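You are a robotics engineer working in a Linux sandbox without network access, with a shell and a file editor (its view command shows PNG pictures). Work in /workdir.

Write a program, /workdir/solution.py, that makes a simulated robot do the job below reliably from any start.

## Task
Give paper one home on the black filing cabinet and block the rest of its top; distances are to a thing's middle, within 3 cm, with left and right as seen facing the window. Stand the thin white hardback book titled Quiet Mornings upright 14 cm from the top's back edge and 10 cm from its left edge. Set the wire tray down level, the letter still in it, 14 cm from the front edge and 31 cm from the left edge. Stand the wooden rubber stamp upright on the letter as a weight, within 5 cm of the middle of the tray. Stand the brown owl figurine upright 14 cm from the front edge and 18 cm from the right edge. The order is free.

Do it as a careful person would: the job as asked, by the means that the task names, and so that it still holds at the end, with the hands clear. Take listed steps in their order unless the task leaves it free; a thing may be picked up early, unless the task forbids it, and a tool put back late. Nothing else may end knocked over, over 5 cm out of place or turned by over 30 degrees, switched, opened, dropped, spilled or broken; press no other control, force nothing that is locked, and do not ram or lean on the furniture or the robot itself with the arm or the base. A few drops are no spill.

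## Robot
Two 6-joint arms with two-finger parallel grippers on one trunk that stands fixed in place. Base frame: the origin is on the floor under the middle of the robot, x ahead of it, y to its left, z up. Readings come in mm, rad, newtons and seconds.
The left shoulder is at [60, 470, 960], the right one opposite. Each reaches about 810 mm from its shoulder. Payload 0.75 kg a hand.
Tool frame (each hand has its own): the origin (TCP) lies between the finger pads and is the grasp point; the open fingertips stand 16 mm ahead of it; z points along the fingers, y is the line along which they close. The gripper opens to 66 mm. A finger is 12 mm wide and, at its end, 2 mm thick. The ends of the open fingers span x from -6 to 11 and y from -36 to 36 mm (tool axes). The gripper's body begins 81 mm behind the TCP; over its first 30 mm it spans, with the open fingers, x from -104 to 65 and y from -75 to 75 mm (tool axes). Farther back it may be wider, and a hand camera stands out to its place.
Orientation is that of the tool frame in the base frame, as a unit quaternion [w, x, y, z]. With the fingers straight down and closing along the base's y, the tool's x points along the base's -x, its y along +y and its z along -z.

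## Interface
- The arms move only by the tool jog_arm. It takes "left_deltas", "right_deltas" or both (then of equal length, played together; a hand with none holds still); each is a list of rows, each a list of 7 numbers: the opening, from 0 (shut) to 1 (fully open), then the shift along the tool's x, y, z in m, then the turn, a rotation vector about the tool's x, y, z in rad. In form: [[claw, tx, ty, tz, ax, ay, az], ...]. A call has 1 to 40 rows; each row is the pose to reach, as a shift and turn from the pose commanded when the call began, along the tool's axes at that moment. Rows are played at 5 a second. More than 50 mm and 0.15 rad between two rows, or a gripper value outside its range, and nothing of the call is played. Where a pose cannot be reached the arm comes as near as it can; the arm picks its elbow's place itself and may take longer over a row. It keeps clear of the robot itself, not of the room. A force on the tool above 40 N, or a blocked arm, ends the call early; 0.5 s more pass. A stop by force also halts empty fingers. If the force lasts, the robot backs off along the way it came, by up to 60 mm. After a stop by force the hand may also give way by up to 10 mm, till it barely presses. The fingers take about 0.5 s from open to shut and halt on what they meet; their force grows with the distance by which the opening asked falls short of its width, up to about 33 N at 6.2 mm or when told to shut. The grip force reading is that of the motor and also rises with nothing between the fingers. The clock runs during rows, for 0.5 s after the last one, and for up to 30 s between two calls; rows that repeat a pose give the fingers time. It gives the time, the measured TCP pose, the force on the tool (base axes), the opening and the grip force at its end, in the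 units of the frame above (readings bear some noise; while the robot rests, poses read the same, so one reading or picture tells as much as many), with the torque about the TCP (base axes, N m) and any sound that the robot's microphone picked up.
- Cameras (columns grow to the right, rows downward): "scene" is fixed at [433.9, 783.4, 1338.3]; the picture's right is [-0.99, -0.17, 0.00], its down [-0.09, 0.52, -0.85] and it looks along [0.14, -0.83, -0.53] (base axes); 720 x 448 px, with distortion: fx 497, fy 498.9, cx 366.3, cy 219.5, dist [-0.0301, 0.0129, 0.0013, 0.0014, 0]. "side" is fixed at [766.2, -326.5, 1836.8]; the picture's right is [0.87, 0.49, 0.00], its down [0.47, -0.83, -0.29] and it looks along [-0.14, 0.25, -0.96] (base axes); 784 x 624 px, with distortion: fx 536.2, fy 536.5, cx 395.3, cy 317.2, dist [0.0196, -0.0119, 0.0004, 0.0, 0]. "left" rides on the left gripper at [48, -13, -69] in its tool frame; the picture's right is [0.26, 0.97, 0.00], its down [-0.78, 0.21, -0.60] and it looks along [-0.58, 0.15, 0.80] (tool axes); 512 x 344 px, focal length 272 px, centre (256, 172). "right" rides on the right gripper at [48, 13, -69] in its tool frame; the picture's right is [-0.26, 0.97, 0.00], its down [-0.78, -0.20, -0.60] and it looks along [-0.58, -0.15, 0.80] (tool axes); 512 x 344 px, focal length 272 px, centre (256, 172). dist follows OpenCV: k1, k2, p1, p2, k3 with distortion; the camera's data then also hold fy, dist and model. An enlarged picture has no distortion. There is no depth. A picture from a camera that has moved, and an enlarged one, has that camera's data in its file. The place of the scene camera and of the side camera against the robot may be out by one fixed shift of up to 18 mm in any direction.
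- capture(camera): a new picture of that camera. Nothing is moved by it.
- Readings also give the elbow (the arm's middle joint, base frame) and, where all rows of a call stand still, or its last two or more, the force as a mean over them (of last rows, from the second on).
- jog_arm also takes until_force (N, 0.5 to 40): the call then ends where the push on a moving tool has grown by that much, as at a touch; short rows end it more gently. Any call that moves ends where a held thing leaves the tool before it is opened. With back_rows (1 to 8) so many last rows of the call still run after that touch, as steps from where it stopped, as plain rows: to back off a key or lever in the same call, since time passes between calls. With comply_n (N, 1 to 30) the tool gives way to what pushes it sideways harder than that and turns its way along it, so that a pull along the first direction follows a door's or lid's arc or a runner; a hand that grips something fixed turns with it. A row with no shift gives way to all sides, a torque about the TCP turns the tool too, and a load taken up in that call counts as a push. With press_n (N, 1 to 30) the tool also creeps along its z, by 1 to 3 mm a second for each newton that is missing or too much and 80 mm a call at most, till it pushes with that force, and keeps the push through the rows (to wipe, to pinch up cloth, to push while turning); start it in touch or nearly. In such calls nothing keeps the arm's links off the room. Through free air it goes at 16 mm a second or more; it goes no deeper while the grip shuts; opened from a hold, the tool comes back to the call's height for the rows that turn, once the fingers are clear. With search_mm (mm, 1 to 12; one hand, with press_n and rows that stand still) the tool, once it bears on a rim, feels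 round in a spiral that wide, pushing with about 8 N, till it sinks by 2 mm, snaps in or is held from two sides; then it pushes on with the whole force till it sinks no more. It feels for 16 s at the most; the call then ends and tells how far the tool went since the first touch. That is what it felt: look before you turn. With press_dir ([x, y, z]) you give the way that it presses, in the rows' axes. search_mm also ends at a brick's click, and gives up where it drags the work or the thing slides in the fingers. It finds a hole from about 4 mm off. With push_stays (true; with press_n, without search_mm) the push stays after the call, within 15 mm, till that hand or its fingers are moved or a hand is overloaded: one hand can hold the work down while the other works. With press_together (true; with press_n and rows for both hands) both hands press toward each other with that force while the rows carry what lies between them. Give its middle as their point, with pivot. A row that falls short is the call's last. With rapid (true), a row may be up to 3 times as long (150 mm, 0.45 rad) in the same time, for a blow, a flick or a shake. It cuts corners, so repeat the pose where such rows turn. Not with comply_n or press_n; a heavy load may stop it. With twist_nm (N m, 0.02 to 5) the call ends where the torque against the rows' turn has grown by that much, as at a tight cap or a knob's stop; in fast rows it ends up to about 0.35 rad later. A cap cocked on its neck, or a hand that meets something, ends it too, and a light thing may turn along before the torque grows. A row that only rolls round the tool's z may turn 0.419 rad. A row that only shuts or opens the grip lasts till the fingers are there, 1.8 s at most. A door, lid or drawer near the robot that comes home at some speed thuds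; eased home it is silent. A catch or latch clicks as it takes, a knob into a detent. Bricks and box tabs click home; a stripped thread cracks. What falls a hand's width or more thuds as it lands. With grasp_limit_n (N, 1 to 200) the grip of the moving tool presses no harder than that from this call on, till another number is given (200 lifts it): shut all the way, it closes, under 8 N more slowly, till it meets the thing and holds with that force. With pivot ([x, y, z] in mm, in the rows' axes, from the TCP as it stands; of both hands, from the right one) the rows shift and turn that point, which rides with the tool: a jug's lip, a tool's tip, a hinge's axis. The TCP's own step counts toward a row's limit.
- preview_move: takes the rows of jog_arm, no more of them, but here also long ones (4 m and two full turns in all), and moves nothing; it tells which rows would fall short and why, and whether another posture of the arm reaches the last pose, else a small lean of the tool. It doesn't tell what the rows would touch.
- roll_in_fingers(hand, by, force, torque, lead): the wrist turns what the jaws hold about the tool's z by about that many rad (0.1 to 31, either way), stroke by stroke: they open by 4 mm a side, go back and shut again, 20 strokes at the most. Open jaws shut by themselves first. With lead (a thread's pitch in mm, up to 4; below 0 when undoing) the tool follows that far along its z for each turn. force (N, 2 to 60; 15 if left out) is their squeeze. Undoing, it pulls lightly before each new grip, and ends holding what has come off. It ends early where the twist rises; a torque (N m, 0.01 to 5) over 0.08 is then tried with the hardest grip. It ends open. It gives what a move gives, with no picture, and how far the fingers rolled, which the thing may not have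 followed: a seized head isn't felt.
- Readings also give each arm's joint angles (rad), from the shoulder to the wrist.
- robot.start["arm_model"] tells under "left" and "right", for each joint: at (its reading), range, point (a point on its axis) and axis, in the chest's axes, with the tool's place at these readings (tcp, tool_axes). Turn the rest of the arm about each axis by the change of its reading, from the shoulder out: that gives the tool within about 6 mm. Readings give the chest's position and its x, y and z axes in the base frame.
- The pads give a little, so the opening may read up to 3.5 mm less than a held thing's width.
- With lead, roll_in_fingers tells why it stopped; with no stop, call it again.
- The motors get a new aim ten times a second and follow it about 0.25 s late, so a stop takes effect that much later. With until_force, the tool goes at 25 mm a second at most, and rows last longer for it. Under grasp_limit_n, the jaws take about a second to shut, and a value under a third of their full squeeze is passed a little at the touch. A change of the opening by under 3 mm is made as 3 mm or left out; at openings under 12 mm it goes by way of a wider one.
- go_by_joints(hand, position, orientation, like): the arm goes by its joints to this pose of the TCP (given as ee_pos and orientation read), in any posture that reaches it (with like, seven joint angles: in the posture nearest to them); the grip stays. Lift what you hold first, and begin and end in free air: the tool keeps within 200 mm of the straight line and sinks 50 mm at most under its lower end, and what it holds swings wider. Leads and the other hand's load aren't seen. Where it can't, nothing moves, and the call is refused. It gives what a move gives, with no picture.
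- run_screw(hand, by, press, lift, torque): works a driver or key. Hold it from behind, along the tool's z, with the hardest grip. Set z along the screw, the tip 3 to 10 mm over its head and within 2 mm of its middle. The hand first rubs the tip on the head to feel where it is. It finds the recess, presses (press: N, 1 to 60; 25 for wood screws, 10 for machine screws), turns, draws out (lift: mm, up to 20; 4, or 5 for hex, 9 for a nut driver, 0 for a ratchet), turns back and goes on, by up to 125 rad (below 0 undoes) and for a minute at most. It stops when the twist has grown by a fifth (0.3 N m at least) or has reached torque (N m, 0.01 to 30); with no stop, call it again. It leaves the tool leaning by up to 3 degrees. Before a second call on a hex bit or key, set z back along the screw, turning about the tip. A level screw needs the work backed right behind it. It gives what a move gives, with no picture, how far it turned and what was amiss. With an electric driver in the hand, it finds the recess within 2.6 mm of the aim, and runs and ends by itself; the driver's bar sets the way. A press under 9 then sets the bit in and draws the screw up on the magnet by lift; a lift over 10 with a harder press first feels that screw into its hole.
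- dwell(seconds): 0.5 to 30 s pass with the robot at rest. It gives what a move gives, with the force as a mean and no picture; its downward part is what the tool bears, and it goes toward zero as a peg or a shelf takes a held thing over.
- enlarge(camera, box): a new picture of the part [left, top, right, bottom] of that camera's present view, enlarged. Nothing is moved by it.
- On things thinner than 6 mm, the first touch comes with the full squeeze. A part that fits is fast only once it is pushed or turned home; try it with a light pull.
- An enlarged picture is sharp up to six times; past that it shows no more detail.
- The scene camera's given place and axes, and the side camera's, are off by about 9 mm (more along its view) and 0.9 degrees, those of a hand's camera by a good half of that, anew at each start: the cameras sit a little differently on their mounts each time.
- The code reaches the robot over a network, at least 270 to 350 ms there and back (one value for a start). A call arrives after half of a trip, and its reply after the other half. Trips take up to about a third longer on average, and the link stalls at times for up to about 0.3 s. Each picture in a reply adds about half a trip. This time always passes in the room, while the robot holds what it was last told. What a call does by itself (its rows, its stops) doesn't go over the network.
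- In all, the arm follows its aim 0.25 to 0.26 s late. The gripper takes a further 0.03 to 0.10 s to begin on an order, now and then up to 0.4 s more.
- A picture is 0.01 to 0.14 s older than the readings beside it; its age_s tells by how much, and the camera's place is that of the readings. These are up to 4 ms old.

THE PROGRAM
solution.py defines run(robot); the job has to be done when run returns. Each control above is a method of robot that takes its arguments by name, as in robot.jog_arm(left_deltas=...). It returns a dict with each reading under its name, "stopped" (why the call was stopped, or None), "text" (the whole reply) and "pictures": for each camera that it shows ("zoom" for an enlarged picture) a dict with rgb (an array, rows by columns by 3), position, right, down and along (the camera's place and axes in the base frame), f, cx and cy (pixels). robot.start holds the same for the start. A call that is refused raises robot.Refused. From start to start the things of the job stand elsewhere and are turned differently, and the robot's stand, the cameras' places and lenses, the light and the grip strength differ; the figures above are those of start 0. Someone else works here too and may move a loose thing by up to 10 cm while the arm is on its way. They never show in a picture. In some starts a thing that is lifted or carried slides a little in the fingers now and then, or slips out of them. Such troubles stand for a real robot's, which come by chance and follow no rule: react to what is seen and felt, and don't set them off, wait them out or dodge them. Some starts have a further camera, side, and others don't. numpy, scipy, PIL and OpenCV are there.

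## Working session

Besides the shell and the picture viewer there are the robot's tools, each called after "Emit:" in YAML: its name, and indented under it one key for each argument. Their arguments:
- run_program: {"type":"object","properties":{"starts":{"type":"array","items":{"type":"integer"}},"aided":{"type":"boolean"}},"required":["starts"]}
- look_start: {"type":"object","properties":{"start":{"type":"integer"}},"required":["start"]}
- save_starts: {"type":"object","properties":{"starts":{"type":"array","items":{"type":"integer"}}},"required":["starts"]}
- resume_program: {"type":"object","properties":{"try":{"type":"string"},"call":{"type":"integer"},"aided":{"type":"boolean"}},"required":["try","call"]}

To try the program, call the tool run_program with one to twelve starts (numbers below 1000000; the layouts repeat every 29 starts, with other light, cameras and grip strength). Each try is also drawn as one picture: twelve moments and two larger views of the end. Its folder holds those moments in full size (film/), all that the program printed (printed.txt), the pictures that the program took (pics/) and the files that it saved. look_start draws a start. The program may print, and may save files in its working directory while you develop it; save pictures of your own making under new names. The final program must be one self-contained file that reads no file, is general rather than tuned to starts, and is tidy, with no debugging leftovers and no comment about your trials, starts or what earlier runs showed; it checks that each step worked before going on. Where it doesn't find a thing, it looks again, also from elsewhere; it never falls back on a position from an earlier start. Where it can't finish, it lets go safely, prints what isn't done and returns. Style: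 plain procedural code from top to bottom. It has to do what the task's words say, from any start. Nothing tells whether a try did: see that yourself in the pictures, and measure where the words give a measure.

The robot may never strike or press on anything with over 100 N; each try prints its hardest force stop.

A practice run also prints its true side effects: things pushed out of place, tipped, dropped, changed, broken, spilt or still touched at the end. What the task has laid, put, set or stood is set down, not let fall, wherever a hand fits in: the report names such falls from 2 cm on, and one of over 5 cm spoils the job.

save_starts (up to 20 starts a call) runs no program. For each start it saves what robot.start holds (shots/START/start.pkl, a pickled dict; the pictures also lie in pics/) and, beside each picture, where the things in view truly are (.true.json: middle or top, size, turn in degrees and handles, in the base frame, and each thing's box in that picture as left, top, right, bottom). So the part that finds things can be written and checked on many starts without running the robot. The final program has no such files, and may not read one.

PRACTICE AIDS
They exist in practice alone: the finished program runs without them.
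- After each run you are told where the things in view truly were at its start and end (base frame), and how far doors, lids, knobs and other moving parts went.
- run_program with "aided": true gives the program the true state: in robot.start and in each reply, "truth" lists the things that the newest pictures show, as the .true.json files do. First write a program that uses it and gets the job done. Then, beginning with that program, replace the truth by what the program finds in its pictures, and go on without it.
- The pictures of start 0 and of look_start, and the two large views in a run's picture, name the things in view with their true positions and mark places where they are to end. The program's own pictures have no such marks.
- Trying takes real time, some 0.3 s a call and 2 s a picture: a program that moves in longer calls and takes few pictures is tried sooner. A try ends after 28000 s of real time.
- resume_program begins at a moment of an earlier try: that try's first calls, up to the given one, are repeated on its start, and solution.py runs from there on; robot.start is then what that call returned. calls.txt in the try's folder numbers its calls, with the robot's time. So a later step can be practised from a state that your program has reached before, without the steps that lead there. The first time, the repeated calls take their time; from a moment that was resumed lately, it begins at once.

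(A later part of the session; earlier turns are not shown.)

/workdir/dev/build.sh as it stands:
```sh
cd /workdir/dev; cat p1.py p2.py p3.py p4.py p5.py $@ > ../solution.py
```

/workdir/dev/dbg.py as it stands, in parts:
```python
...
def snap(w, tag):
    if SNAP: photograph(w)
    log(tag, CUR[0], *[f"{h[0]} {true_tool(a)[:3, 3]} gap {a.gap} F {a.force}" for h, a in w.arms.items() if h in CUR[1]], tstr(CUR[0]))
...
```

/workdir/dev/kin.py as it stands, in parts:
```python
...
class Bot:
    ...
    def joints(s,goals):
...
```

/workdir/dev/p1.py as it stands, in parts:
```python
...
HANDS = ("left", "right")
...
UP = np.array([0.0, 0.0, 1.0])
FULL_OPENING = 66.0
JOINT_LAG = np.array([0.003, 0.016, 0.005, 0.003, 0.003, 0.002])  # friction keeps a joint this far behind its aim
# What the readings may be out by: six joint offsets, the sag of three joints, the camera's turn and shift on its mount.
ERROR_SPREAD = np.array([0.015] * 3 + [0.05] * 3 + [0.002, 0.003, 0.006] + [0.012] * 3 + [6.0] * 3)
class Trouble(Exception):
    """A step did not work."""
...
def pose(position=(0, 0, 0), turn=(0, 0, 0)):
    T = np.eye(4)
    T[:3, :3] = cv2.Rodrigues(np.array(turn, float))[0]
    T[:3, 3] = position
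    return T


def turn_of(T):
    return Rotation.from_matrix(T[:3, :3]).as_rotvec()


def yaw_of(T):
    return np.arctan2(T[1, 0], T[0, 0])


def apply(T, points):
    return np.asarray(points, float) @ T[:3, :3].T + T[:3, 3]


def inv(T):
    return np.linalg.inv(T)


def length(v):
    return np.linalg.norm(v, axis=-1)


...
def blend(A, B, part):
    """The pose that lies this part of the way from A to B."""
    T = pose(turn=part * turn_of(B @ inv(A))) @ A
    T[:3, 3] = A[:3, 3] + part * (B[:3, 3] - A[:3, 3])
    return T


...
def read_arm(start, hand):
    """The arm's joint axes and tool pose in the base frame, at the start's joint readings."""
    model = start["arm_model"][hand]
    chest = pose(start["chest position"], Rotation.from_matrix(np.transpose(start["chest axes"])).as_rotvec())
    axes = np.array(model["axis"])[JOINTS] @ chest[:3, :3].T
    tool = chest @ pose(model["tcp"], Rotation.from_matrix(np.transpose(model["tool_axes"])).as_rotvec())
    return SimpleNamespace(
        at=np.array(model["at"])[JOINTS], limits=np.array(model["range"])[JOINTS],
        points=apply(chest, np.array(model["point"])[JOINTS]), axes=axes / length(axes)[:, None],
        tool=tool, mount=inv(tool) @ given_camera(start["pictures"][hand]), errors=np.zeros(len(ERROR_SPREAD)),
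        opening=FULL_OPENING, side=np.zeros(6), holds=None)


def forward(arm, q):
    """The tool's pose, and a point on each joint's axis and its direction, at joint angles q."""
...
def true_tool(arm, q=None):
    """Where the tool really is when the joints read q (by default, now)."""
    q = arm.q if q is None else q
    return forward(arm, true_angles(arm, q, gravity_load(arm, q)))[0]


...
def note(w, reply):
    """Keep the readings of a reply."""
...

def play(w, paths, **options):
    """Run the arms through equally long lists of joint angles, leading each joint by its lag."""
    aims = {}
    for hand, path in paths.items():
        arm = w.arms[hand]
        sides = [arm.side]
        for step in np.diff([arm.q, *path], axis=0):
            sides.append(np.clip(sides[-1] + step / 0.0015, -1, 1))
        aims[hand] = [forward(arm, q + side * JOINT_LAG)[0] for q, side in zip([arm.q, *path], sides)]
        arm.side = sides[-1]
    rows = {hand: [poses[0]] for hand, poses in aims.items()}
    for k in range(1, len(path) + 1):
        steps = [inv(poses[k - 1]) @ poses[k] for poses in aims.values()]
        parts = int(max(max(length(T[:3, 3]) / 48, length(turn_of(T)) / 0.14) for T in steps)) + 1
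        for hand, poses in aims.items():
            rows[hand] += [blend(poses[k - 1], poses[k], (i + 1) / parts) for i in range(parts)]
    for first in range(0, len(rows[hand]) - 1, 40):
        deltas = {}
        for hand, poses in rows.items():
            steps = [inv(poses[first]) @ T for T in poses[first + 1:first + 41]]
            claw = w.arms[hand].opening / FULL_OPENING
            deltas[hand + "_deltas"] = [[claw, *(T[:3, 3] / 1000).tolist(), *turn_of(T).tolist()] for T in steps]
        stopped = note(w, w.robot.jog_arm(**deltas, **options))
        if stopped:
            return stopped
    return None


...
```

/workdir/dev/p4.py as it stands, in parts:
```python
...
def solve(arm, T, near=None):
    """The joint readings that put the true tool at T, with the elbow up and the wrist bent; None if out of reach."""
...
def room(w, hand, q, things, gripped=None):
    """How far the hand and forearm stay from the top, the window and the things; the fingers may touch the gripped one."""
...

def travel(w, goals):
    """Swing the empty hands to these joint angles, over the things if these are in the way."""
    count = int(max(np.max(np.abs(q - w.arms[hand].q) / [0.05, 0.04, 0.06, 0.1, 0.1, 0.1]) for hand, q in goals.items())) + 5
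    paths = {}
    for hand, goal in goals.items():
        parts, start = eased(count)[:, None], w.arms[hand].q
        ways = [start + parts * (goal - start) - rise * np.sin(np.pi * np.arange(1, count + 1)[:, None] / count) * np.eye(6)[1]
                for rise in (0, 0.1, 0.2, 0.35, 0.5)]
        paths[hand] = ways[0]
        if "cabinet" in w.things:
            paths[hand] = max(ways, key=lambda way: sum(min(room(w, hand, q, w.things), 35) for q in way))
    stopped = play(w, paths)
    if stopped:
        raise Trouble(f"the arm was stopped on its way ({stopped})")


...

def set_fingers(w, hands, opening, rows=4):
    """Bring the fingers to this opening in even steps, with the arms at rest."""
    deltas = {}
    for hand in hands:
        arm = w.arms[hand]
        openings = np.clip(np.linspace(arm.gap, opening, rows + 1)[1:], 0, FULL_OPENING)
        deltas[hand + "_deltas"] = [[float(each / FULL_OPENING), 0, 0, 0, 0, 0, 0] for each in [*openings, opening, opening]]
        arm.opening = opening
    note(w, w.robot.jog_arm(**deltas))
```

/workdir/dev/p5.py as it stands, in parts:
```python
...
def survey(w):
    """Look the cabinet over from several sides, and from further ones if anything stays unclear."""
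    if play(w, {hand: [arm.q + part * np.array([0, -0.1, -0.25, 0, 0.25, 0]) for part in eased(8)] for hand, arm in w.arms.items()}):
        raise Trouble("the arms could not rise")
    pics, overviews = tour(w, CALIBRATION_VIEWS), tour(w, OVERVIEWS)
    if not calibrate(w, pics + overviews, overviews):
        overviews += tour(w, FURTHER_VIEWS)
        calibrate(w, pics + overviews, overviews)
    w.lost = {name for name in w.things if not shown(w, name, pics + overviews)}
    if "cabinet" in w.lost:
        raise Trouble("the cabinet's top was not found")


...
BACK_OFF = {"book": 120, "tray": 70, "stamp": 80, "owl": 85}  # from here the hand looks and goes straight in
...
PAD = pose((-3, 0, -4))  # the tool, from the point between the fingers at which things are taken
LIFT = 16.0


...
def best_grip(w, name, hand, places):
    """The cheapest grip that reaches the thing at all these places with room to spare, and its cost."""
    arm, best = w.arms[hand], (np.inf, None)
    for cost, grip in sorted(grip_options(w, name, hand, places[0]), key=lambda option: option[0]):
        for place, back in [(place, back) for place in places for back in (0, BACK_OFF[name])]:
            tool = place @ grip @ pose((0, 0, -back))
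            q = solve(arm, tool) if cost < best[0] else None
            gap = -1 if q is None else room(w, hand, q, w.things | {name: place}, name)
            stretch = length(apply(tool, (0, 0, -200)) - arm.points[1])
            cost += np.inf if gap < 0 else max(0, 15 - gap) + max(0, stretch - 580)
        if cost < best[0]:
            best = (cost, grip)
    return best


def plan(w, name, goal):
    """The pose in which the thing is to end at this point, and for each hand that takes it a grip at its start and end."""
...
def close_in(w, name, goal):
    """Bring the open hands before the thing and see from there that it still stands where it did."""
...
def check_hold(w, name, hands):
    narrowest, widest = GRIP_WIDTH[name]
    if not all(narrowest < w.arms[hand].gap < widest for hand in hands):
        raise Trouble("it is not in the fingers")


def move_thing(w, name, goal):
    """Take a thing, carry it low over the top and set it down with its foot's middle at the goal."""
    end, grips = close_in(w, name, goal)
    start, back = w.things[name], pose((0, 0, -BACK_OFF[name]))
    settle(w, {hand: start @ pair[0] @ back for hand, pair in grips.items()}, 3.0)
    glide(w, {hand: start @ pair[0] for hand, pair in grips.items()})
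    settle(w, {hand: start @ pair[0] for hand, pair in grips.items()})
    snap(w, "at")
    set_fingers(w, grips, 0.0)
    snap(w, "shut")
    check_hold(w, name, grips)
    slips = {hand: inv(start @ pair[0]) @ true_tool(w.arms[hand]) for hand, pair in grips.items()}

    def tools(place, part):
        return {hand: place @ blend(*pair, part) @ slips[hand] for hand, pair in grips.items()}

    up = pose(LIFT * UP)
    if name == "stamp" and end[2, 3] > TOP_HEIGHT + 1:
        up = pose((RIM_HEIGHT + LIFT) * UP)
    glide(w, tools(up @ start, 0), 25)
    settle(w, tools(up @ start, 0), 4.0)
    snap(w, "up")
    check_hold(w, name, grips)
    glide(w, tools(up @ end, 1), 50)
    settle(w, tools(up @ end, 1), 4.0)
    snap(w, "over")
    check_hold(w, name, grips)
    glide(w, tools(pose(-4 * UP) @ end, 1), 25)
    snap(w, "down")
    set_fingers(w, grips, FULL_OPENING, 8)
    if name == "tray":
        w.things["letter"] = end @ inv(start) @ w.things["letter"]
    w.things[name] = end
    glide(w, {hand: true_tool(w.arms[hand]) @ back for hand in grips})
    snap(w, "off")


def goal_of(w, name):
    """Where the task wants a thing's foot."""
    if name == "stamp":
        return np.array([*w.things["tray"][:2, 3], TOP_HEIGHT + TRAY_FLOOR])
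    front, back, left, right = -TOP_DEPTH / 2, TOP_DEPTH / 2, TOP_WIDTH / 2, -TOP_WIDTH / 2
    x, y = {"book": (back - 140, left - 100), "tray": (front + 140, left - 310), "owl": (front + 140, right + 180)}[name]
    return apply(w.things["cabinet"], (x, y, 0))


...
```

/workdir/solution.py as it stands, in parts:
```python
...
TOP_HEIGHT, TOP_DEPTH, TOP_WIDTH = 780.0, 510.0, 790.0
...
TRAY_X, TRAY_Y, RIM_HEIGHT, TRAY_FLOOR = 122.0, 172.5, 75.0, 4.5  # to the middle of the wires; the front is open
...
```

```bash
cd /workdir/dev; cat > t9.py <<'E'
from load import *
L=pickle.load(open('layouts.pkl','rb'))
def desc(T):
    a=T[:3,2]; return f"p{np.degrees(np.arcsin(-a[2])):.0f}"
def st_(w,h,T): return length(apply(T,(0,0,-200))-w.arms[h].points[1])
for s,l in L.items():
    t=time.time(); w=SimpleNamespace(arms={h:read_arm(l['st'],h) for h in HANDS},things=dict(l['T']),lost=set()); c=w.things['cabinet'][:3,3]; o=f"{s} {c[0]:.0f},{c[1]:.0f} "
    for n in("book","tray","stamp","owl"):
        try:
            end,g=plan(w,n,goal_of(w,n)); st=w.things[n]
            o+=f"| {n[:2]} {(st[:2,3]-c[:2]).round().astype(int)} {np.degrees(yaw_of(st)):.0f} "
            for h,p in g.items():
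                o+=f"{h[0]} {desc(st@p[0])} {st_(w,h,st@p[0]):.0f} {st_(w,h,end@p[1]):.0f} "
            w.things[n]=end
        except Trouble as e: o+=f'| {n} FAIL '
    print(o)
E
python t9.py
```

```text
0 640,-45 | bo [ 93 174] 0 l p9 576 534 | tr [-110 -227] 1 l p35 579 532 r p90 495 559 | st [-135  249] -36 l p66 443 565 | ow [  80 -323] -86 r p43 522 381 
1 590,5 | bo [ 93 174] 0 l p20 522 485 | tr [-128 -243] 1 l p57 579 466 r p90 432 569 | st [-55 295] 37 l p60 454 483 | ow [ 147 -198] 87 r p37 571 348 
2 590,-45 | bo [ 93 174] 0 l p20 551 505 | tr [-109  -71] 1 l p79 575 490 r p90 482 552 | st [-231  338] -111 l p66 276 529 | ow [ 193 -301] -18 r p37 573 324 
3 590,5 | bo [ 93 174] 0 l p20 522 485 | tr [-161 -257] 1 l p62 582 466 r p90 398 569 | st [-21 333] 130 l p60 431 478 | ow [ 193 -227] 69 r p20 586 366 
4 590,5 | bo [ 93 174] 0 l p20 522 485 | tr [-139 -265] 1 l p54 576 466 r p90 419 570 | st [-15 287] -143 l p37 463 429 | ow [ 179 -291] -43 r p37 572 348 
5 590,5 | bo [ 93 174] 0 l p20 522 485 | tr [-142 -194] 1 l p61 577 466 r p90 428 570 | st [-184  354] 139 l p66 291 495 | ow [ 162 -303] 177 r p43 567 361 
6 590,5 | bo [ 93 174] 0 l p20 521 485 | tr [-114 -156] 1 l p67 572 466 r p90 465 569 | st [-212  347] -71 l p66 268 495 | ow [ 161 -344] 27 r p43 557 361 
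7 590,-45 | bo [ 93 174] 0 l p20 551 505 | tr [-142  -79] 1 l p79 560 490 r p90 449 553 | st [-97 329] 152 l p66 397 530 | ow [  59 -230] -136 r p49 491 351 
8 590,5 | bo [ 93 174] 0 l p20 521 485 | tr [-126 -191] 1 l p66 578 466 r p90 444 570 | st [  5 344] 98 l p49 425 440 | ow [ 136 -312] 20 r p43 540 361 
9 590,-45 | bo [ 93 174] 0 l p20 551 505 | tr [-152 -258] 1 l p47 577 490 r p90 404 553 | st [-163  374] 9 l p66 320 530 | ow [ 186 -245] 136 r p37 578 324 
10 640,-45 | bo [ 93 174] 0 l p9 577 534 | tr [-143 -122] 1 l p61 571 532 r p90 480 559 | st [-198  322] -6 l p66 354 565 | ow [ 142 -223] 15 r p26 578 341 
11 590,5 | bo [ 93 174] 0 l p20 522 485 | tr [-113 -262] 1 l p54 582 466 r p90 444 569 | st [-55 297] -106 l p54 416 453 | ow [ 100 -331] 15 r p43 501 361 
12 590,-95 | bo [ 93 174] 0 l p20 583 528 | tr [-145 -150] 1 l p57 576 518 r p90 414 523 | st [-76 257] 92 l p66 473 566 | ow [ 201 -225] -15 r p37 586 304 
13 640,5 | bo [ 93 174] 0 l p20 563 531 | tr [-112 -266] 1 l p40 580 510 r p90 493 575 | st [-202  303] -126 l p66 373 537 | ow [ 139 -226] -8 r p26 589 363 
14 640,-45 | bo [ 93 174] 0 l p9 576 534 | tr [-112  -76] 1 l p61 570 532 r p90 523 559 | st [-203  355] 0 l p66 336 565 | ow [  78 -296] 43 r p43 525 381 
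15 590,-45 | bo [ 93 174] 0 l p20 551 505 | tr [-133  -84] 1 l p79 569 490 r p90 455 552 | st [-144  272] 58 l p66 386 544 | ow [ 200 -339] 113 r p37 575 324 
16 590,-45 | bo [ 93 174] 0 l p20 551 505 | tr [-142 -256] 1 l p47 581 490 r p90 414 552 | st [-225  324] 95 l p66 288 530 | ow [ 211 -239] 143 r p20 585 343 
17 640,5 | bo [ 93 174] 0 l p20 563 531 | tr [-120 -172] 1 l p59 571 510 r p90 502 575 | st [-153  343] -106 l p66 370 532 | ow [  74 -283] -140 r p43 536 403 
18 590,5 | bo [ 93 174] 0 l p20 522 485 | tr [-165 -240] 1 l p65 581 466 r p90 397 570 | st [  5 355] -100 l p49 423 440 | ow [ 102 -335] -166 r p43 502 361 
19 590,-45 | bo [ 93 174] 0 l p20 551 505 | tr [-105 -177] 1 l p57 578 490 r p90 456 553 | st [-207  374] -160 l p66 281 529 | ow [ 174 -346] 135 r p43 563 337 
20 590,5 | bo [ 93 174] 0 l p20 522 485 | tr [-143  -64] 1 l p90 541 466 r p90 477 569 | st [-171  234] 165 l p66 358 492 | ow [  73 -196] 168 r p43 519 361 
21 590,5 | bo [ 93 174] 0 l p20 522 485 | tr [-115 -108] 1 l p79 562 466 r p90 481 570 | st [-205  309] -140 l p66 289 495 | ow [  88 -317] -93 r p43 492 361 
22 590,5 | bo [ 93 174] 0 l p20 522 485 | tr [-150 -197] 1 l p61 575 466 r p90 420 570 | st [-158  382] -178 l p66 309 495 | ow [ 173 -305] -38 r p43 577 361 
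23 590,5 | bo [ 93 174] 0 l p20 522 485 | tr [-139 -270] 1 l p54 581 466 r p90 418 570 | st [-217  361] 25 l p66 259 495 | ow [  57 -240] -100 r p49 503 375 
24 590,-45 | bo [ 93 174] 0 l p20 551 505 | tr [-149 -269] 1 l p45 581 491 r p90 408 553 | st [-43 310] -133 l p66 453 530 | ow [ 151 -235] 97 r p43 561 337 
25 640,-45 | bo [ 93 174] 0 l p9 576 534 | tr [-146  -91] 1 l p67 572 532 r p90 486 559 | st [-49 264] 95 l p66 516 579 | ow [  95 -320] 0 r p43 537 381 
26 590,-95 | bo [ 93 174] 0 l p20 583 529 | tr [-105 -170] 1 l p49 579 518 r p90 451 523 | st [-219  332] 35 l p66 316 566 | ow [ 217 -267] -164 r p26 583 276 
27 590,5 | bo [ 93 174] 0 l p20 521 485 | tr [-133 -196] 1 l p66 578 466 r p90 436 570 | st [-137  304] 39 l p66 368 490 | ow [ 158 -201] -157 r p37 581 348 
28 590,-45 | bo [ 93 174] 0 l p20 551 505 | tr [-108 -154] 1 l p59 573 491 r p90 458 553 | st [-126  338] 27 l p66 367 530 | ow [ 180 -272] 58 r p43 581 337 
```

View /workdir/runs/008_start2/film.png

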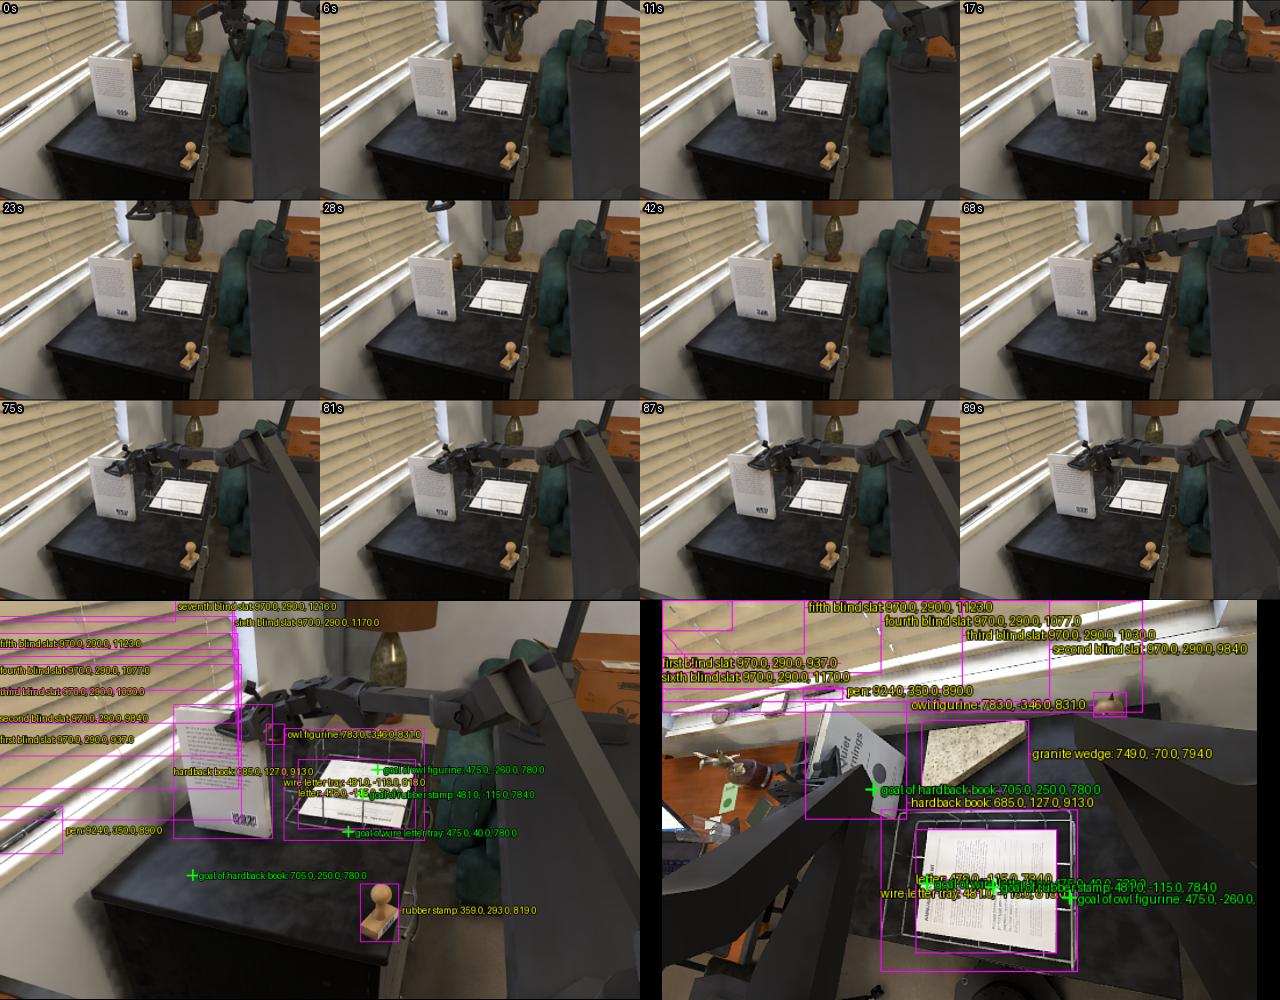

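```bash
cd /workdir/dev; python - <<'E'
import re
s=open('p1.py').read()
a=s.index('def play(w, paths')
s=s[:a]+'''def lead(arm, q, side, weight):
    """How far beyond q the soft joints must be aimed, against friction on this side and a held weight (N)."""
    tool, points, axes = forward(arm, q)
    return side * JOINT_LAG + np.sum(axes * np.cross(tool[:3, 3] - points, weight * UP), axis=1) / 1000 * JOINT_GIVE


def play(w, aims):
    """Aim the arms at equally long lists of joint angles, of which the first is the present aim; tell of a stop."""
    aims = {hand: [forward(w.arms[hand], q)[0] for q in each] for hand, each in aims.items()}
    rows = {hand: poses[:1] for hand, poses in aims.items()}
    for k in range(1, min(map(len, aims.values()))):
        steps = [inv(poses[k - 1]) @ poses[k] for poses in aims.values()]
        parts = int(max(max(length(T[:3, 3]) / 48, length(turn_of(T)) / 0.14) for T in steps)) + 1
        for hand, poses in aims.items():
            rows[hand] += [blend(poses[k - 1], poses[k], (i + 1) / parts) for i in range(parts)]
    for first in range(0, min(map(len, rows.values())) - 1, 40):
        deltas = {}
        for hand, poses in rows.items():
            steps = [inv(poses[first]) @ T for T in poses[first + 1:first + 41]]
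            claw = w.arms[hand].opening / FULL_OPENING
            deltas[hand + "_deltas"] = [[claw, *(T[:3, 3] / 1000).tolist(), *turn_of(T).tolist()] for T in steps]
        stopped = note(w, w.robot.jog_arm(**deltas))
        if stopped:
            for hand in aims:  # a stop sets the aim to where the arm is
                w.arms[hand].side, w.arms[hand].weight = np.zeros(6), 0.0
            return stopped
    return None


def run_through(w, paths):
    """Run the arms through equally long lists of joint angles; tell of a stop."""
    aims = {}
    for hand, path in paths.items():
        arm = w.arms[hand]
        aims[hand] = [arm.q + lead(arm, arm.q, arm.side, arm.weight)]
        for q, step in zip(path, np.diff([arm.q, *path], axis=0)):
            arm.side = np.clip(arm.side + np.clip(step / 0.0015, -0.6, 0.6), -1, 1)
            aims[hand].append(q + lead(arm, q, arm.side, arm.weight))
    return play(w, aims)


def eased(count):
    part = np.arange(1, count + 1) / count
    return part * part * (3 - 2 * part)


def bear(w, hands, weight):
    """Let the resting arms share this weight (N), and take the strain of friction out of their joints."""
    aims = {}
    for hand in hands:
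        arm = w.arms[hand]
        before = lead(arm, arm.q, arm.side, arm.weight)
        arm.side, arm.weight = np.zeros(6), weight / len(hands)
        aims[hand] = arm.q + np.linspace(before, lead(arm, arm.q, arm.side, arm.weight), 5)
    if play(w, aims):
        raise Trouble("a resting arm was stopped")
'''
s=s.replace('''JOINT_LAG = np.array([0.003, 0.016, 0.005, 0.003, 0.003, 0.002])  # friction keeps a joint this far behind its aim
''','''JOINT_LAG = np.array([0.003, 0.017, 0.006, 0.003, 0.003, 0.002])  # friction keeps a joint this far behind its aim
JOINT_GIVE = np.array([0, 0.005, 0.004, 0.01, 0.01, 0])  # and each N m of load this much more
''')
s=s.replace("side=np.zeros(6), holds=None)","side=np.zeros(6), weight=0.0)")
open('p1.py','w').write(s)

s=open('p4.py').read()
a=s.index('def travel(w, goals)'); b=s.index('def set_fingers')
s=s[:a]+'''def stretch(arm, tool):
    """How far the wrist is from the shoulder."""
    return length(apply(tool, (0, 0, -200)) - arm.points[1])


def move(w, lay_paths):
    """Run the paths that lay_paths gives from where the arms are. On a stretched arm friction alone can read as a
    force that stops it; only then is the move taken up again."""
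    for _ in range(5):
        paths = lay_paths()
        weight = sum(w.arms[hand].weight for hand in paths)
        stopped = run_through(w, paths)
        if not stopped:
            return
        if max(stretch(w.arms[hand], true_tool(w.arms[hand])) for hand in paths) < 540:
            break
        bear(w, paths, weight)
    raise Trouble(f"an arm was {stopped}")


def travel(w, goals):
    """Swing the empty hands to these joint angles, over the things if these are in the way."""
    def lay_paths():
        count = int(max(np.max(np.abs(q - w.arms[hand].q) / [0.05, 0.04, 0.06, 0.1, 0.1, 0.1]) for hand, q in goals.items())) + 6
        arch = np.outer(np.sin(np.pi * np.arange(1, count + 1) / count), [0, -1, 0, 0, 0, 0])
        paths = {}
        for hand, goal in goals.items():
            paths[hand] = w.arms[hand].q + np.outer(eased(count), goal - w.arms[hand].q)
            if "cabinet" in w.things:
                paths[hand] = max((paths[hand] + rise * arch for rise in (0, 0.1, 0.2, 0.35, 0.5)),
                                  key=lambda path: sum(min(room(w, hand, q, w.things), 35) for q in path))
        return paths

    move(w, lay_paths)


def glide(w, goals, speed=40.0):
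    """Move the tools in straight lines to these poses, at about this many mm a second."""
    def lay_paths():
        starts = {hand: true_tool(w.arms[hand]) for hand in goals}
        steps = [inv(starts[hand]) @ T for hand, T in goals.items()]
        count = int(max(length(T[:3, 3]) + 200 * length(turn_of(T)) for T in steps) * 5 / speed) + 6
        paths = {hand: [w.arms[hand].q] for hand in goals}
        for hand, path in paths.items():
            for part in eased(count):
                path.append(solve(w.arms[hand], blend(starts[hand], goals[hand], part), path[-1]))
                if path[-1] is None:
                    raise Trouble(f"the {hand} hand cannot reach along its way")
        return {hand: path[1:] for hand, path in paths.items()}

    move(w, lay_paths)


def settle(w, goals, within=2.0, speed=40.0):
    """Glide to these poses, and make up for what the soft joints leave of the move."""
    for _ in range(5):
        if max(length((true_tool(w.arms[hand]) - T)[:3, 3]) for hand, T in goals.items()) > within:
            glide(w, goals, speed)


'''+s[b:]
open('p4.py','w').write(s)

s=open('p5.py').read()
s=s.replace('''    if play(w, {hand: [arm.q + part * np.array([0, -0.1, -0.25, 0, 0.25, 0]) for part in eased(8)] for hand, arm in w.arms.items()}):
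        raise Trouble("the arms could not rise")
''','''    travel(w, {hand: arm.q + [0, -0.1, -0.25, 0, 0.25, 0] for hand, arm in w.arms.items()})
''')
s=s.replace('''            stretch = length(apply(tool, (0, 0, -200)) - arm.points[1])
            cost += np.inf if gap < 0 else max(0, 15 - gap) + max(0, stretch - 580)''','''            cost += np.inf if gap < 0 else max(0, 15 - gap) + max(0, stretch(arm, tool) - 570) / 2 + max(0, stretch(arm, tool) - 585)''')
a=s.index('def move_thing'); b=s.index('def goal_of')
s=s[:a]+'''def move_thing(w, name, goal):
    """Take a thing, carry it low over the top and set it down with its foot's middle at the goal."""
    end, grips = close_in(w, name, goal)
    start, back = w.things[name], pose((0, 0, -BACK_OFF[name]))
    settle(w, {hand: start @ pair[0] @ back for hand, pair in grips.items()}, 3.0)
    settle(w, {hand: start @ pair[0] for hand, pair in grips.items()})
    snap(w, "at")
    set_fingers(w, grips, 0.0)
    snap(w, "shut")
    check_hold(w, name, grips)
    slips = {hand: inv(start @ pair[0]) @ true_tool(w.arms[hand]) for hand, pair in grips.items()}

    def tools(place, part):
        return {hand: place @ blend(*pair, part) @ slips[hand] for hand, pair in grips.items()}

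    up = pose(LIFT * UP)
    if name == "stamp" and end[2, 3] > TOP_HEIGHT + 1:
        up = pose((RIM_HEIGHT + LIFT + 8) * UP)
    bear(w, grips, WEIGHT[name])
    settle(w, tools(up @ start, 0), 4.0, 25)
    snap(w, "up")
    check_hold(w, name, grips)
    settle(w, tools(up @ end, 1), 5.0)
    snap(w, "over")
    check_hold(w, name, grips)
    settle(w, tools(pose(-3 * UP) @ end, 1), 5.0, 25)
    snap(w, "down")
    bear(w, grips, 0.0)
    snap(w, "rest")
    set_fingers(w, grips, FULL_OPENING, 8)
    snap(w, "open")
    if name == "tray":
        w.things["letter"] = end @ inv(start) @ w.things["letter"]
    w.things[name] = end
    glide(w, {hand: true_tool(w.arms[hand]) @ back for hand in grips})
    snap(w, "off")


'''+s[b:]
s=s.replace('LIFT = 16.0\n','WEIGHT = {"book": 5.0, "tray": 3.0, "stamp": 0.5, "owl": 2.0}  # roughly, in N\nLIFT = 16.0\n')
open('p5.py','w').write(s)
E
sh build.sh dbg.py; python -c "import ast;ast.parse(open('/workdir/solution.py').read())"; python - <<'E'
import json,glob
L=json.load(open(glob.glob('/workdir/shots/2/pics/*scene.true.json')[0]))
for t in (L if isinstance(L,list) else L.get('things',L)):
    if any(k in t['name'] for k in ('tray','owl','stamp','hardback','wedge')): print(t)
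E
```

```text
{'name': 'hardback book', 'centre': [683.0, 129.0, 903.0], 'size': [22.0, 160.0, 246.0], 'yaw': -90.0, 'tilt': 0, 'foot_top_z': [780.0, 1026.0], 'box': [196, 122, 307, 273]}
{'name': 'wire letter tray', 'centre': [481.0, -116.0, 818.0], 'size': [350.0, 251.0, 78.0], 'yaw': -89.0, 'tilt': 0, 'foot_top_z': [779.0, 858.0], 'box': [319, 143, 477, 269]}
{'name': 'rubber stamp', 'centre': [359.0, 293.0, 819.0], 'size': [62.0, 30.0, 78.0], 'yaw': -111.0, 'tilt': 0, 'foot_top_z': [780.0, 858.0], 'handles': [[359.0, 293.0, 843.0]], 'box': [405, 318, 448, 383]}
{'name': 'wire letter tray', 'top': [481.0, -115.0, 784.0], 'size': [333.0, 233.0], 'yaw': -89.0}
{'name': 'owl figurine', 'centre': [783.0, -346.0, 831.0], 'size': [60.0, 60.0, 102.0], 'yaw': -18.0, 'tilt': 0, 'foot_top_z': [780.0, 882.0], 'box': [298, 114, 321, 161]}
```

Emit:
run_program:
  starts: [2]
  aided: true

```text
start 2: the program ran to its end; ended at 333 s after 162 calls; force stops 1, the hardest at 40 N; side effects: tray letter was pushed out of place; picture: runs/011_start2/film.png
truly, at the start (base frame, mm): hardback book middle [683.0, 129.0, 903.0], turned -90.0 degrees; filing cabinet top top [590.0, -45.0, 780.0], turned -90.0 degrees; wire letter tray middle [481.0, -116.0, 818.0], turned -89.0 degrees; rubber stamp middle [359.0, 293.0, 819.0], turned -111.0 degrees; wire letter tray top [481.0, -115.0, 784.0], turned -89.0 degrees; owl figurine middle [783.0, -346.0, 831.0], turned -18.0 degrees; letter middle [478.0, -115.0, 784.0], its own corners [[372.0, -256.0, 784.0], [588.0, -253.0, 784.0], [584.0, 26.0, 785.0], [368.0, 22.0, 784.0]], 100% lying open
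truly, at the end (base frame, mm): hardback book middle [704.0, 250.0, 903.0], turned -90.0 degrees; filing cabinet top top [590.0, -45.0, 780.0], turned -90.0 degrees; wire letter tray middle [475.0, 39.0, 818.0], turned -90.0 degrees; rubber stamp middle [475.0, 42.0, 823.0], turned -103.0 degrees; wire letter tray top [475.0, 40.0, 784.0], turned -90.0 degrees; owl figurine middle [783.0, -346.0, 831.0], turned -18.0 degrees
truly, parts that move: seventh blind slat turns from 0 (shut) to 85 (open) degrees: 0 at the start, 0 to 0 on the way, 0 at the end; eighth blind slat turns from 0 (shut) to 85 (open) degrees: 0 at the start, 0 to 0 on the way, 0 at the end; sixth blind slat turns from 0 (shut) to 85 (open) degrees: 0 at the start, 0 to 0 on the way, 0 at the end; ninth blind slat turns from 0 (shut) to 85 (open) degrees: 0 at the start, 0 to 0 on the way, 0 at the end; fifth blind slat turns from 0 (shut) to 85 (open) degrees: 0 at the start, 0 to 0 on the way, 0 at the end; fourth blind slat turns from 0 (shut) to 85 (open) degrees: 0 at the start, 0 to 0 on the way, 0 at the end; third blind slat turns from 0 (shut) to 85 (open) degrees: 0 at the start, 0 to 0 on the way, 0 at the end; second blind slat turns from 0 (shut) to 85 (open) degrees: 0 at the start, 0 to 0 on the way, 0 at the end
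), (0, 0), 7)
    ~~~~~~^^^^^^^^^^^^^^^^^^^^^^^^^^^^^^^^^^^^^^^^^^^^^^^^^^^^^^^^^^^^^^^^^^^^^^^^^^^^
  File "solution.py", line 532, in search
    fine_yaws = steps_to(min(YAW_RANGE[name], 0.19), step / length(shape.points[:, :2]).max())
                             ~~~~~~~~~^^^^^^
KeyError: 'tray'
```

```bash
cd /workdir; cut -c1-230 runs/011_start2/log.txt | head -120
```

```text
[25 42s] cal True letter [ 478.2 -118.2  786.6] 1.0 1.00 5081 letter@19 [ 478. -115.  784.] yaw None z None 
[25 42s] cal True book [682.9 126.9 780. ] 0.1 0.87 4439 book@25 [683. 129. 903.] yaw -90.0 z [780.0, 1026.0] tilt=0
[25 42s] cal True tray [ 481.5 -117.6  780. ] 1.0 0.95 10472 tray@25 [ 481. -116.  818.] yaw -89.0 z [779.0, 858.0] tilt=0
[25 42s] cal True cabinet [589.9 -47.  780. ] -0.0 0.65 5618 [590.0, -45.0, 780.0]
[25 42s] cal True owl [ 785.8 -350.5  780. ] -0.1 0.96 1032 owl@25 [ 783. -346.  831.] yaw -18.0 z [780.0, 882.0] tilt=0
[25 42s] cal True stamp [357.7 290.5 780. ] 70.5 0.99 300 stamp@25 [359. 293. 819.] yaw -111.0 z [780.0, 858.0] tilt=0
[25 42s] plan book [705.1 247.9 780. ] {'left': [0.94, 0.0, -0.34]}
[27 69s] follow True book 0 [683.8 127.  780. ] 0.0 0.91 534 book@27 [683. 129. 903.] yaw -90.0 z [780.0, 1026.0] tilt=0
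[28 75s]   glide [-0.4 -4.1 -2.9]
[29 77s]   glide [ 1.  -2.2 -2. ]
[30 79s]   glide [-1.4 -0.1 -3. ]
[31 81s]   glide [ 2.2  4.4 -0.8]
[32 83s]   glide [-0.4 -0.6  1.3]
[34 83s] at book l [668.4 126.4 997.3] gap 66.0 F [-9.2  8.7 -3.7] book@34 [683. 130. 903.] yaw -90.0 z [780.0, 1026.0] tilt=0
[37 87s] shut book l [668.6 126.  998.9] gap 21.8 F [-7.9  7.1 -0.5] book@37 [683. 129. 903.] yaw -90.0 z [780.0, 1026.0] tilt=0
[39 93s]   glide [  0.5   1.5 -12.6]
[40 96s]   glide [ 1.  -0.8 -2.3]
[42 96s] up book l [ 669.6  125.3 1012.7] gap 21.8 F [ 13.3 -11.8 -12.9] book@42 [685. 129. 917.] yaw -90.0 z [793.0, 1040.0] tilt=0
[43 98s] STOPPED stopped in row 4 (left hand): the force on the tool passed its limit at 40 N (the readings are from after the stop); the commanded pose is now the measured one
[45 105s]   glide [ 2.1 -1.5 -3.6]
[47 105s] over book l [ 692.   245.5 1011.4] gap 21.8 F [ 23.  -14.2  -8.7] book@47 [706. 248. 913.] yaw -91.0 z [790.0, 1037.0] tilt=1
[48 109s]   glide [-0.5 -0.   6.5]
[49 111s]   glide [-0.8  1.2  4.8]
[51 111s] down book l [ 689.1  248.2 1000.7] gap 21.8 F [-17.7  10.9  -1.9] book@51 [704. 251. 903.] yaw -90.0 z [780.0, 1027.0] tilt=0
[54 114s] rest book l [ 688.9  247.2 1000.6] gap 21.8 F [-5.8  3.5  1.9] book@54 [704. 251. 903.] yaw -90.0 z [780.0, 1026.0] tilt=0
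[57 118s] open book l [ 689.1  247.3 1001.3] gap 65.7 F [-6.   3.7  1.3] book@57 [704. 250. 903.] yaw -90.0 z [780.0, 1026.0] tilt=0
[58 125s]   glide [ 0.1 -0.2 -4.9]
[60 125s] off book l [ 576.4  246.8 1037.1] gap 65.7 F [16.2 -9.3 -1.9] book@60 [704. 250. 903.] yaw -90.0 z [780.0, 1026.0] tilt=0
[69 142s] follow True tray 200 [ 482.  -117.3  780. ] 0.9 0.94 4795 tray@69 [ 481. -116.  818.] yaw -89.0 z [779.0, 858.0] tilt=0
[69 142s] follow True book 200 [705.1 248.  780. ] -0.2 0.93 1395 book@69 [704. 250. 903.] yaw -90.0 z [780.0, 1026.0] tilt=0
[69 142s] follow True owl 200 [ 786.  -351.2  780. ] -0.1 0.98 457 owl@69 [ 783. -346.  831.] yaw -18.0 z [780.0, 882.0] tilt=0
[69 142s] follow True stamp 200 [358.1 291.  780. ] 69.9 0.99 152 stamp@69 [359. 293. 819.] yaw -111.0 z [780.0, 858.0] tilt=0
[69 142s] plan tray [475.   38.1 780. ] {'left': [0.3, 0.0, -0.96], 'right': [0.0, 0.0, -1.0]}
[73 154s] follow True tray 0 [ 480.6 -119.6  780. ] 1.2 0.75 815 tray@73 [ 481. -116.  818.] yaw -89.0 z [779.0, 858.0] tilt=0
[74 158s]   glide [-0.6 -0.5 -3.2] [ 0.7  0.6 -1.2]
[75 160s]   glide [-1.5  0.1 -1.4] [-1.3 -1.9  0.6]
[76 164s]   glide [3.1 0.2 5.5] [1.1 2.7 0.4]
[77 166s]   glide [ 1.  -1.3  1.4] [-0.4 -1.2  0.4]
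[78 169s]   glide [-1.6  1.2 -3.6] [ 1.7  0.2 -0.5]
[79 171s]   glide [ 0.7 -0.5  2.9] [-1.6  0.6  0.5]
[80 173s]   glide [-0.5 -0.1 -2.1] [2.  0.3 2.4]
[82 173s] at tray l [486.1  52.9 857.6] gap 65.7 F [ 17.5 -19.3   0.6] r [ 497.3 -291.6  861.4] gap 66.0 F [ 4.1  2.7 -0.4] tray@82 [ 481. -116.  818.] yaw -89.0 z [779.0, 858.0] tilt=0
[85 176s] shut tray l [486.   51.8 858.7] gap 3.3 F [ 0.6 -0.4  0.5] r [ 498.2 -290.7  860.8] gap 3.3 F [-2.5  0.6  0. ] tray@85 [ 481. -118.  819.] yaw -89.0 z [779.0, 858.0] tilt=0
[87 182s]   glide [-1.3  0.  -4.1] [-1.2 -0.3 -2.6]
[88 184s]   glide [2.1 0.  3. ] [ 1.1 -0.4  0.6]
[90 184s] up tray l [488.2  51.8 877.6] gap 3.3 F [ 16.7 -20.5  -3.7] r [ 499.3 -291.1  877.4] gap 3.3 F [ 7.4  3.7 -6.9] tray@90 [ 483. -117.  837.] yaw -89.0 z [795.0, 879.0] tilt=1
[91 192s]   glide [-0.8 -1.   1.6] [-1.2 -0.1 -0.5]
[93 192s] over tray l [484.  208.3 876. ] gap 3.3 F [ 12.8 -10.1  -5.5] r [ 487.6 -133.5  876.3] gap 3.3 F [-18.8 -14.7  -2.3] tray@93 [475.  39. 834.] yaw -90.0 z [793.0, 875.0] tilt=1
[94 197s]   glide [2.6 1.8 5.4] [0.7 1.3 2.6]
[95 199s]   glide [1.8 1.3 4.6] [0.5 1.7 2.7]
[96 201s]   glide [2.7 0.9 5.4] [0.5 0.7 2.7]
[97 204s]   glide [ 0.9  0.2 -0.5] [0.6 0.3 2.5]
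[99 204s] down tray l [485.7 209.5 854.9] gap 0.7 F [ 9.2 -1.6 15.1] r [ 489.3 -133.1  860.3] gap 3.3 F [-8.8 -3.6  7.5] tray@99 [476.  40. 818.] yaw -90.0 z [779.0, 858.0] tilt=0
[102 207s] rest tray l [485.7 208.9 855. ] gap 0.7 F [-6.9  8.9  3.9] r [ 489.1 -133.5  860.9] gap 3.3 F [13.5 13.9 10. ] tray@102 [475.  39. 818.] yaw -90.0 z [779.0, 858.0] tilt=0
[105 211s] open tray l [481.8 207.1 850.3] gap 66.0 F [ 4.5 -1.4  3.6] r [ 487.6 -135.9  857.2] gap 66.0 F [-6.5 -3.4  2.1] tray@105 [475.  39. 818.] yaw -90.0 z [779.0, 858.0] tilt=0
[106 216s]   glide [ -3.6  -0.  -10.3] [  0.1  -1.1 -10.5]
[108 216s] off tray l [471.8 207.3 909.7] gap 66.0 F [-1.8  2.  -9.4] r [ 487.  -136.5  916.7] gap 66.0 F [-0.6  0.3 -7.2] tray@108 [475.  39. 818.] yaw -90.0 z [779.0, 858.0] tilt=0
[118 237s] follow True tray 200 [475.9  37.8 780. ] -0.2 0.96 4382 tray@118 [475.  39. 818.] yaw -90.0 z [779.0, 858.0] tilt=0
[118 237s] follow True book 200 [704.7 248.1 780. ] -0.2 0.94 1357 book@118 [704. 250. 903.] yaw -90.0 z [780.0, 1026.0] tilt=0
[118 237s] follow True owl 200 [ 785.2 -351.2  780. ] -0.1 0.98 479 owl@118 [ 783. -346.  831.] yaw -18.0 z [780.0, 882.0] tilt=0
[118 237s] follow True stamp 200 [358.9 290.6 780. ] 70.1 0.98 186 stamp@118 [359. 293. 819.] yaw -111.0 z [780.0, 858.0] tilt=0
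[118 237s] plan stamp [475.9  37.8 784.5] {'left': [0.35, -0.21, -0.91]}
[120 247s] follow True stamp 0 [360.  289.4 780. ] 69.8 0.95 285 stamp@120 [359. 293. 819.] yaw -111.0 z [780.0, 858.0] tilt=0
[121 250s]   glide [-0.8 -0.1 -0.6]
[122 254s]   glide [-0.9  1.4 -2.4]
[123 257s]   glide [ 1.9 -1.6  3.1]
[124 259s]   glide [-1.2  1.3 -4.7]
[125 261s]   glide [0.1 0.5 2.8]
[126 263s]   glide [ 0.5 -0.5 -0.9]
[128 263s] at stamp l [361.4 288.4 847. ] gap 66.0 F [-3.7  3.   5. ] stamp@128 [359. 293. 819.] yaw -111.0 z [780.0, 858.0] tilt=0
[131 267s] shut stamp l [360.9 288.5 846.5] gap 26.4 F [-4.7  3.8  4.4] stamp@131 [359. 293. 819.] yaw -111.0 z [780.0, 858.0] tilt=0
[133 276s]   glide [-1.7  0.8  0.8]
[135 276s] up stamp l [359.2 289.3 946.3] gap 26.4 F [  1.1  -1.8 -10. ] stamp@135 [359. 295. 919.] yaw -111.0 z [880.0, 958.0] tilt=0
[137 288s]   glide [ 2.4  0.9 -6.5]
[138 290s]   glide [-1.  -1.5 -4.5]
[140 290s] over stamp l [476.   35.5 945.5] gap 26.4 F [ 12.2 -15.2  -2.6] stamp@140 [476.  41. 921.] yaw -103.0 z [882.0, 960.0] tilt=0
[141 297s]   glide [ 2.  -0.8  6.2]
[142 300s]   glide [-1.1  0.2 -1.1]
[144 300s] down stamp l [475.8  37.2 846.9] gap 26.4 F [  8.4 -10.1   6.3] stamp@144 [475.  41. 823.] yaw -103.0 z [784.0, 862.0] tilt=0
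[147 302s] rest stamp l [474.8  36.8 847.1] gap 26.4 F [-0.6 -1.5  1.8] stamp@147 [475.  42. 823.] yaw -103.0 z [784.0, 862.0] tilt=0
[150 307s] open stamp l [476.3  38.  847.4] gap 66.0 F [ 0.4  0.3 -0.4] stamp@150 [475.  42. 823.] yaw -103.0 z [784.0, 862.0] tilt=1
[151 312s]   glide [ 1.8 -0.  -3.8]
[153 312s] off stamp l [448.5  50.8 916.8] gap 66.0 F [ 14.8 -17.4  -1.2] stamp@153 [475.  42. 823.] yaw -103.0 z [784.0, 862.0] tilt=1
[162 332s] Traceback (most recent call last):
  File "solution.py", line 962, in run
    try: _run(Spy(robot))
         ~~~~^^^^^^^^^^^^
  File "solution.py", line 914, in run
    look_around(w)
    ~~~~~~~~~~~^^^
  File "solution.py", line 776, in look_around
    w.lost = {name for name in ("tray", "book", "owl", "stamp") if not follow(w, name, pics, 200)}
                                                                       ~~~~~~^^^^^^^^^^^^^^^^^^^^
  File "solution.py", line 946, in g
    r = f(*a, **k)
  File "solution.py", line 762, in follow
    search(w, "tray", pics, pose((*w.things["letter"][:2, 3], TOP_HEIGHT)), (0, 0), 7)
    ~~~~~~^^^^^^^^^^^^^^^^^^^^^^^^^^^^^^^^^^^^^^^^^^^^^^^^^^^^^^^^^^^^^^^^^^^^^^^^^^^^
  File "solution.py", line 532, in search
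    fine_yaws = steps_to(min(YAW_RANGE[name], 0.19), step / length(shape.points[:, :2]).max())
                             ~~~~~~~~~^^^^^^
KeyError: 'tray'
```

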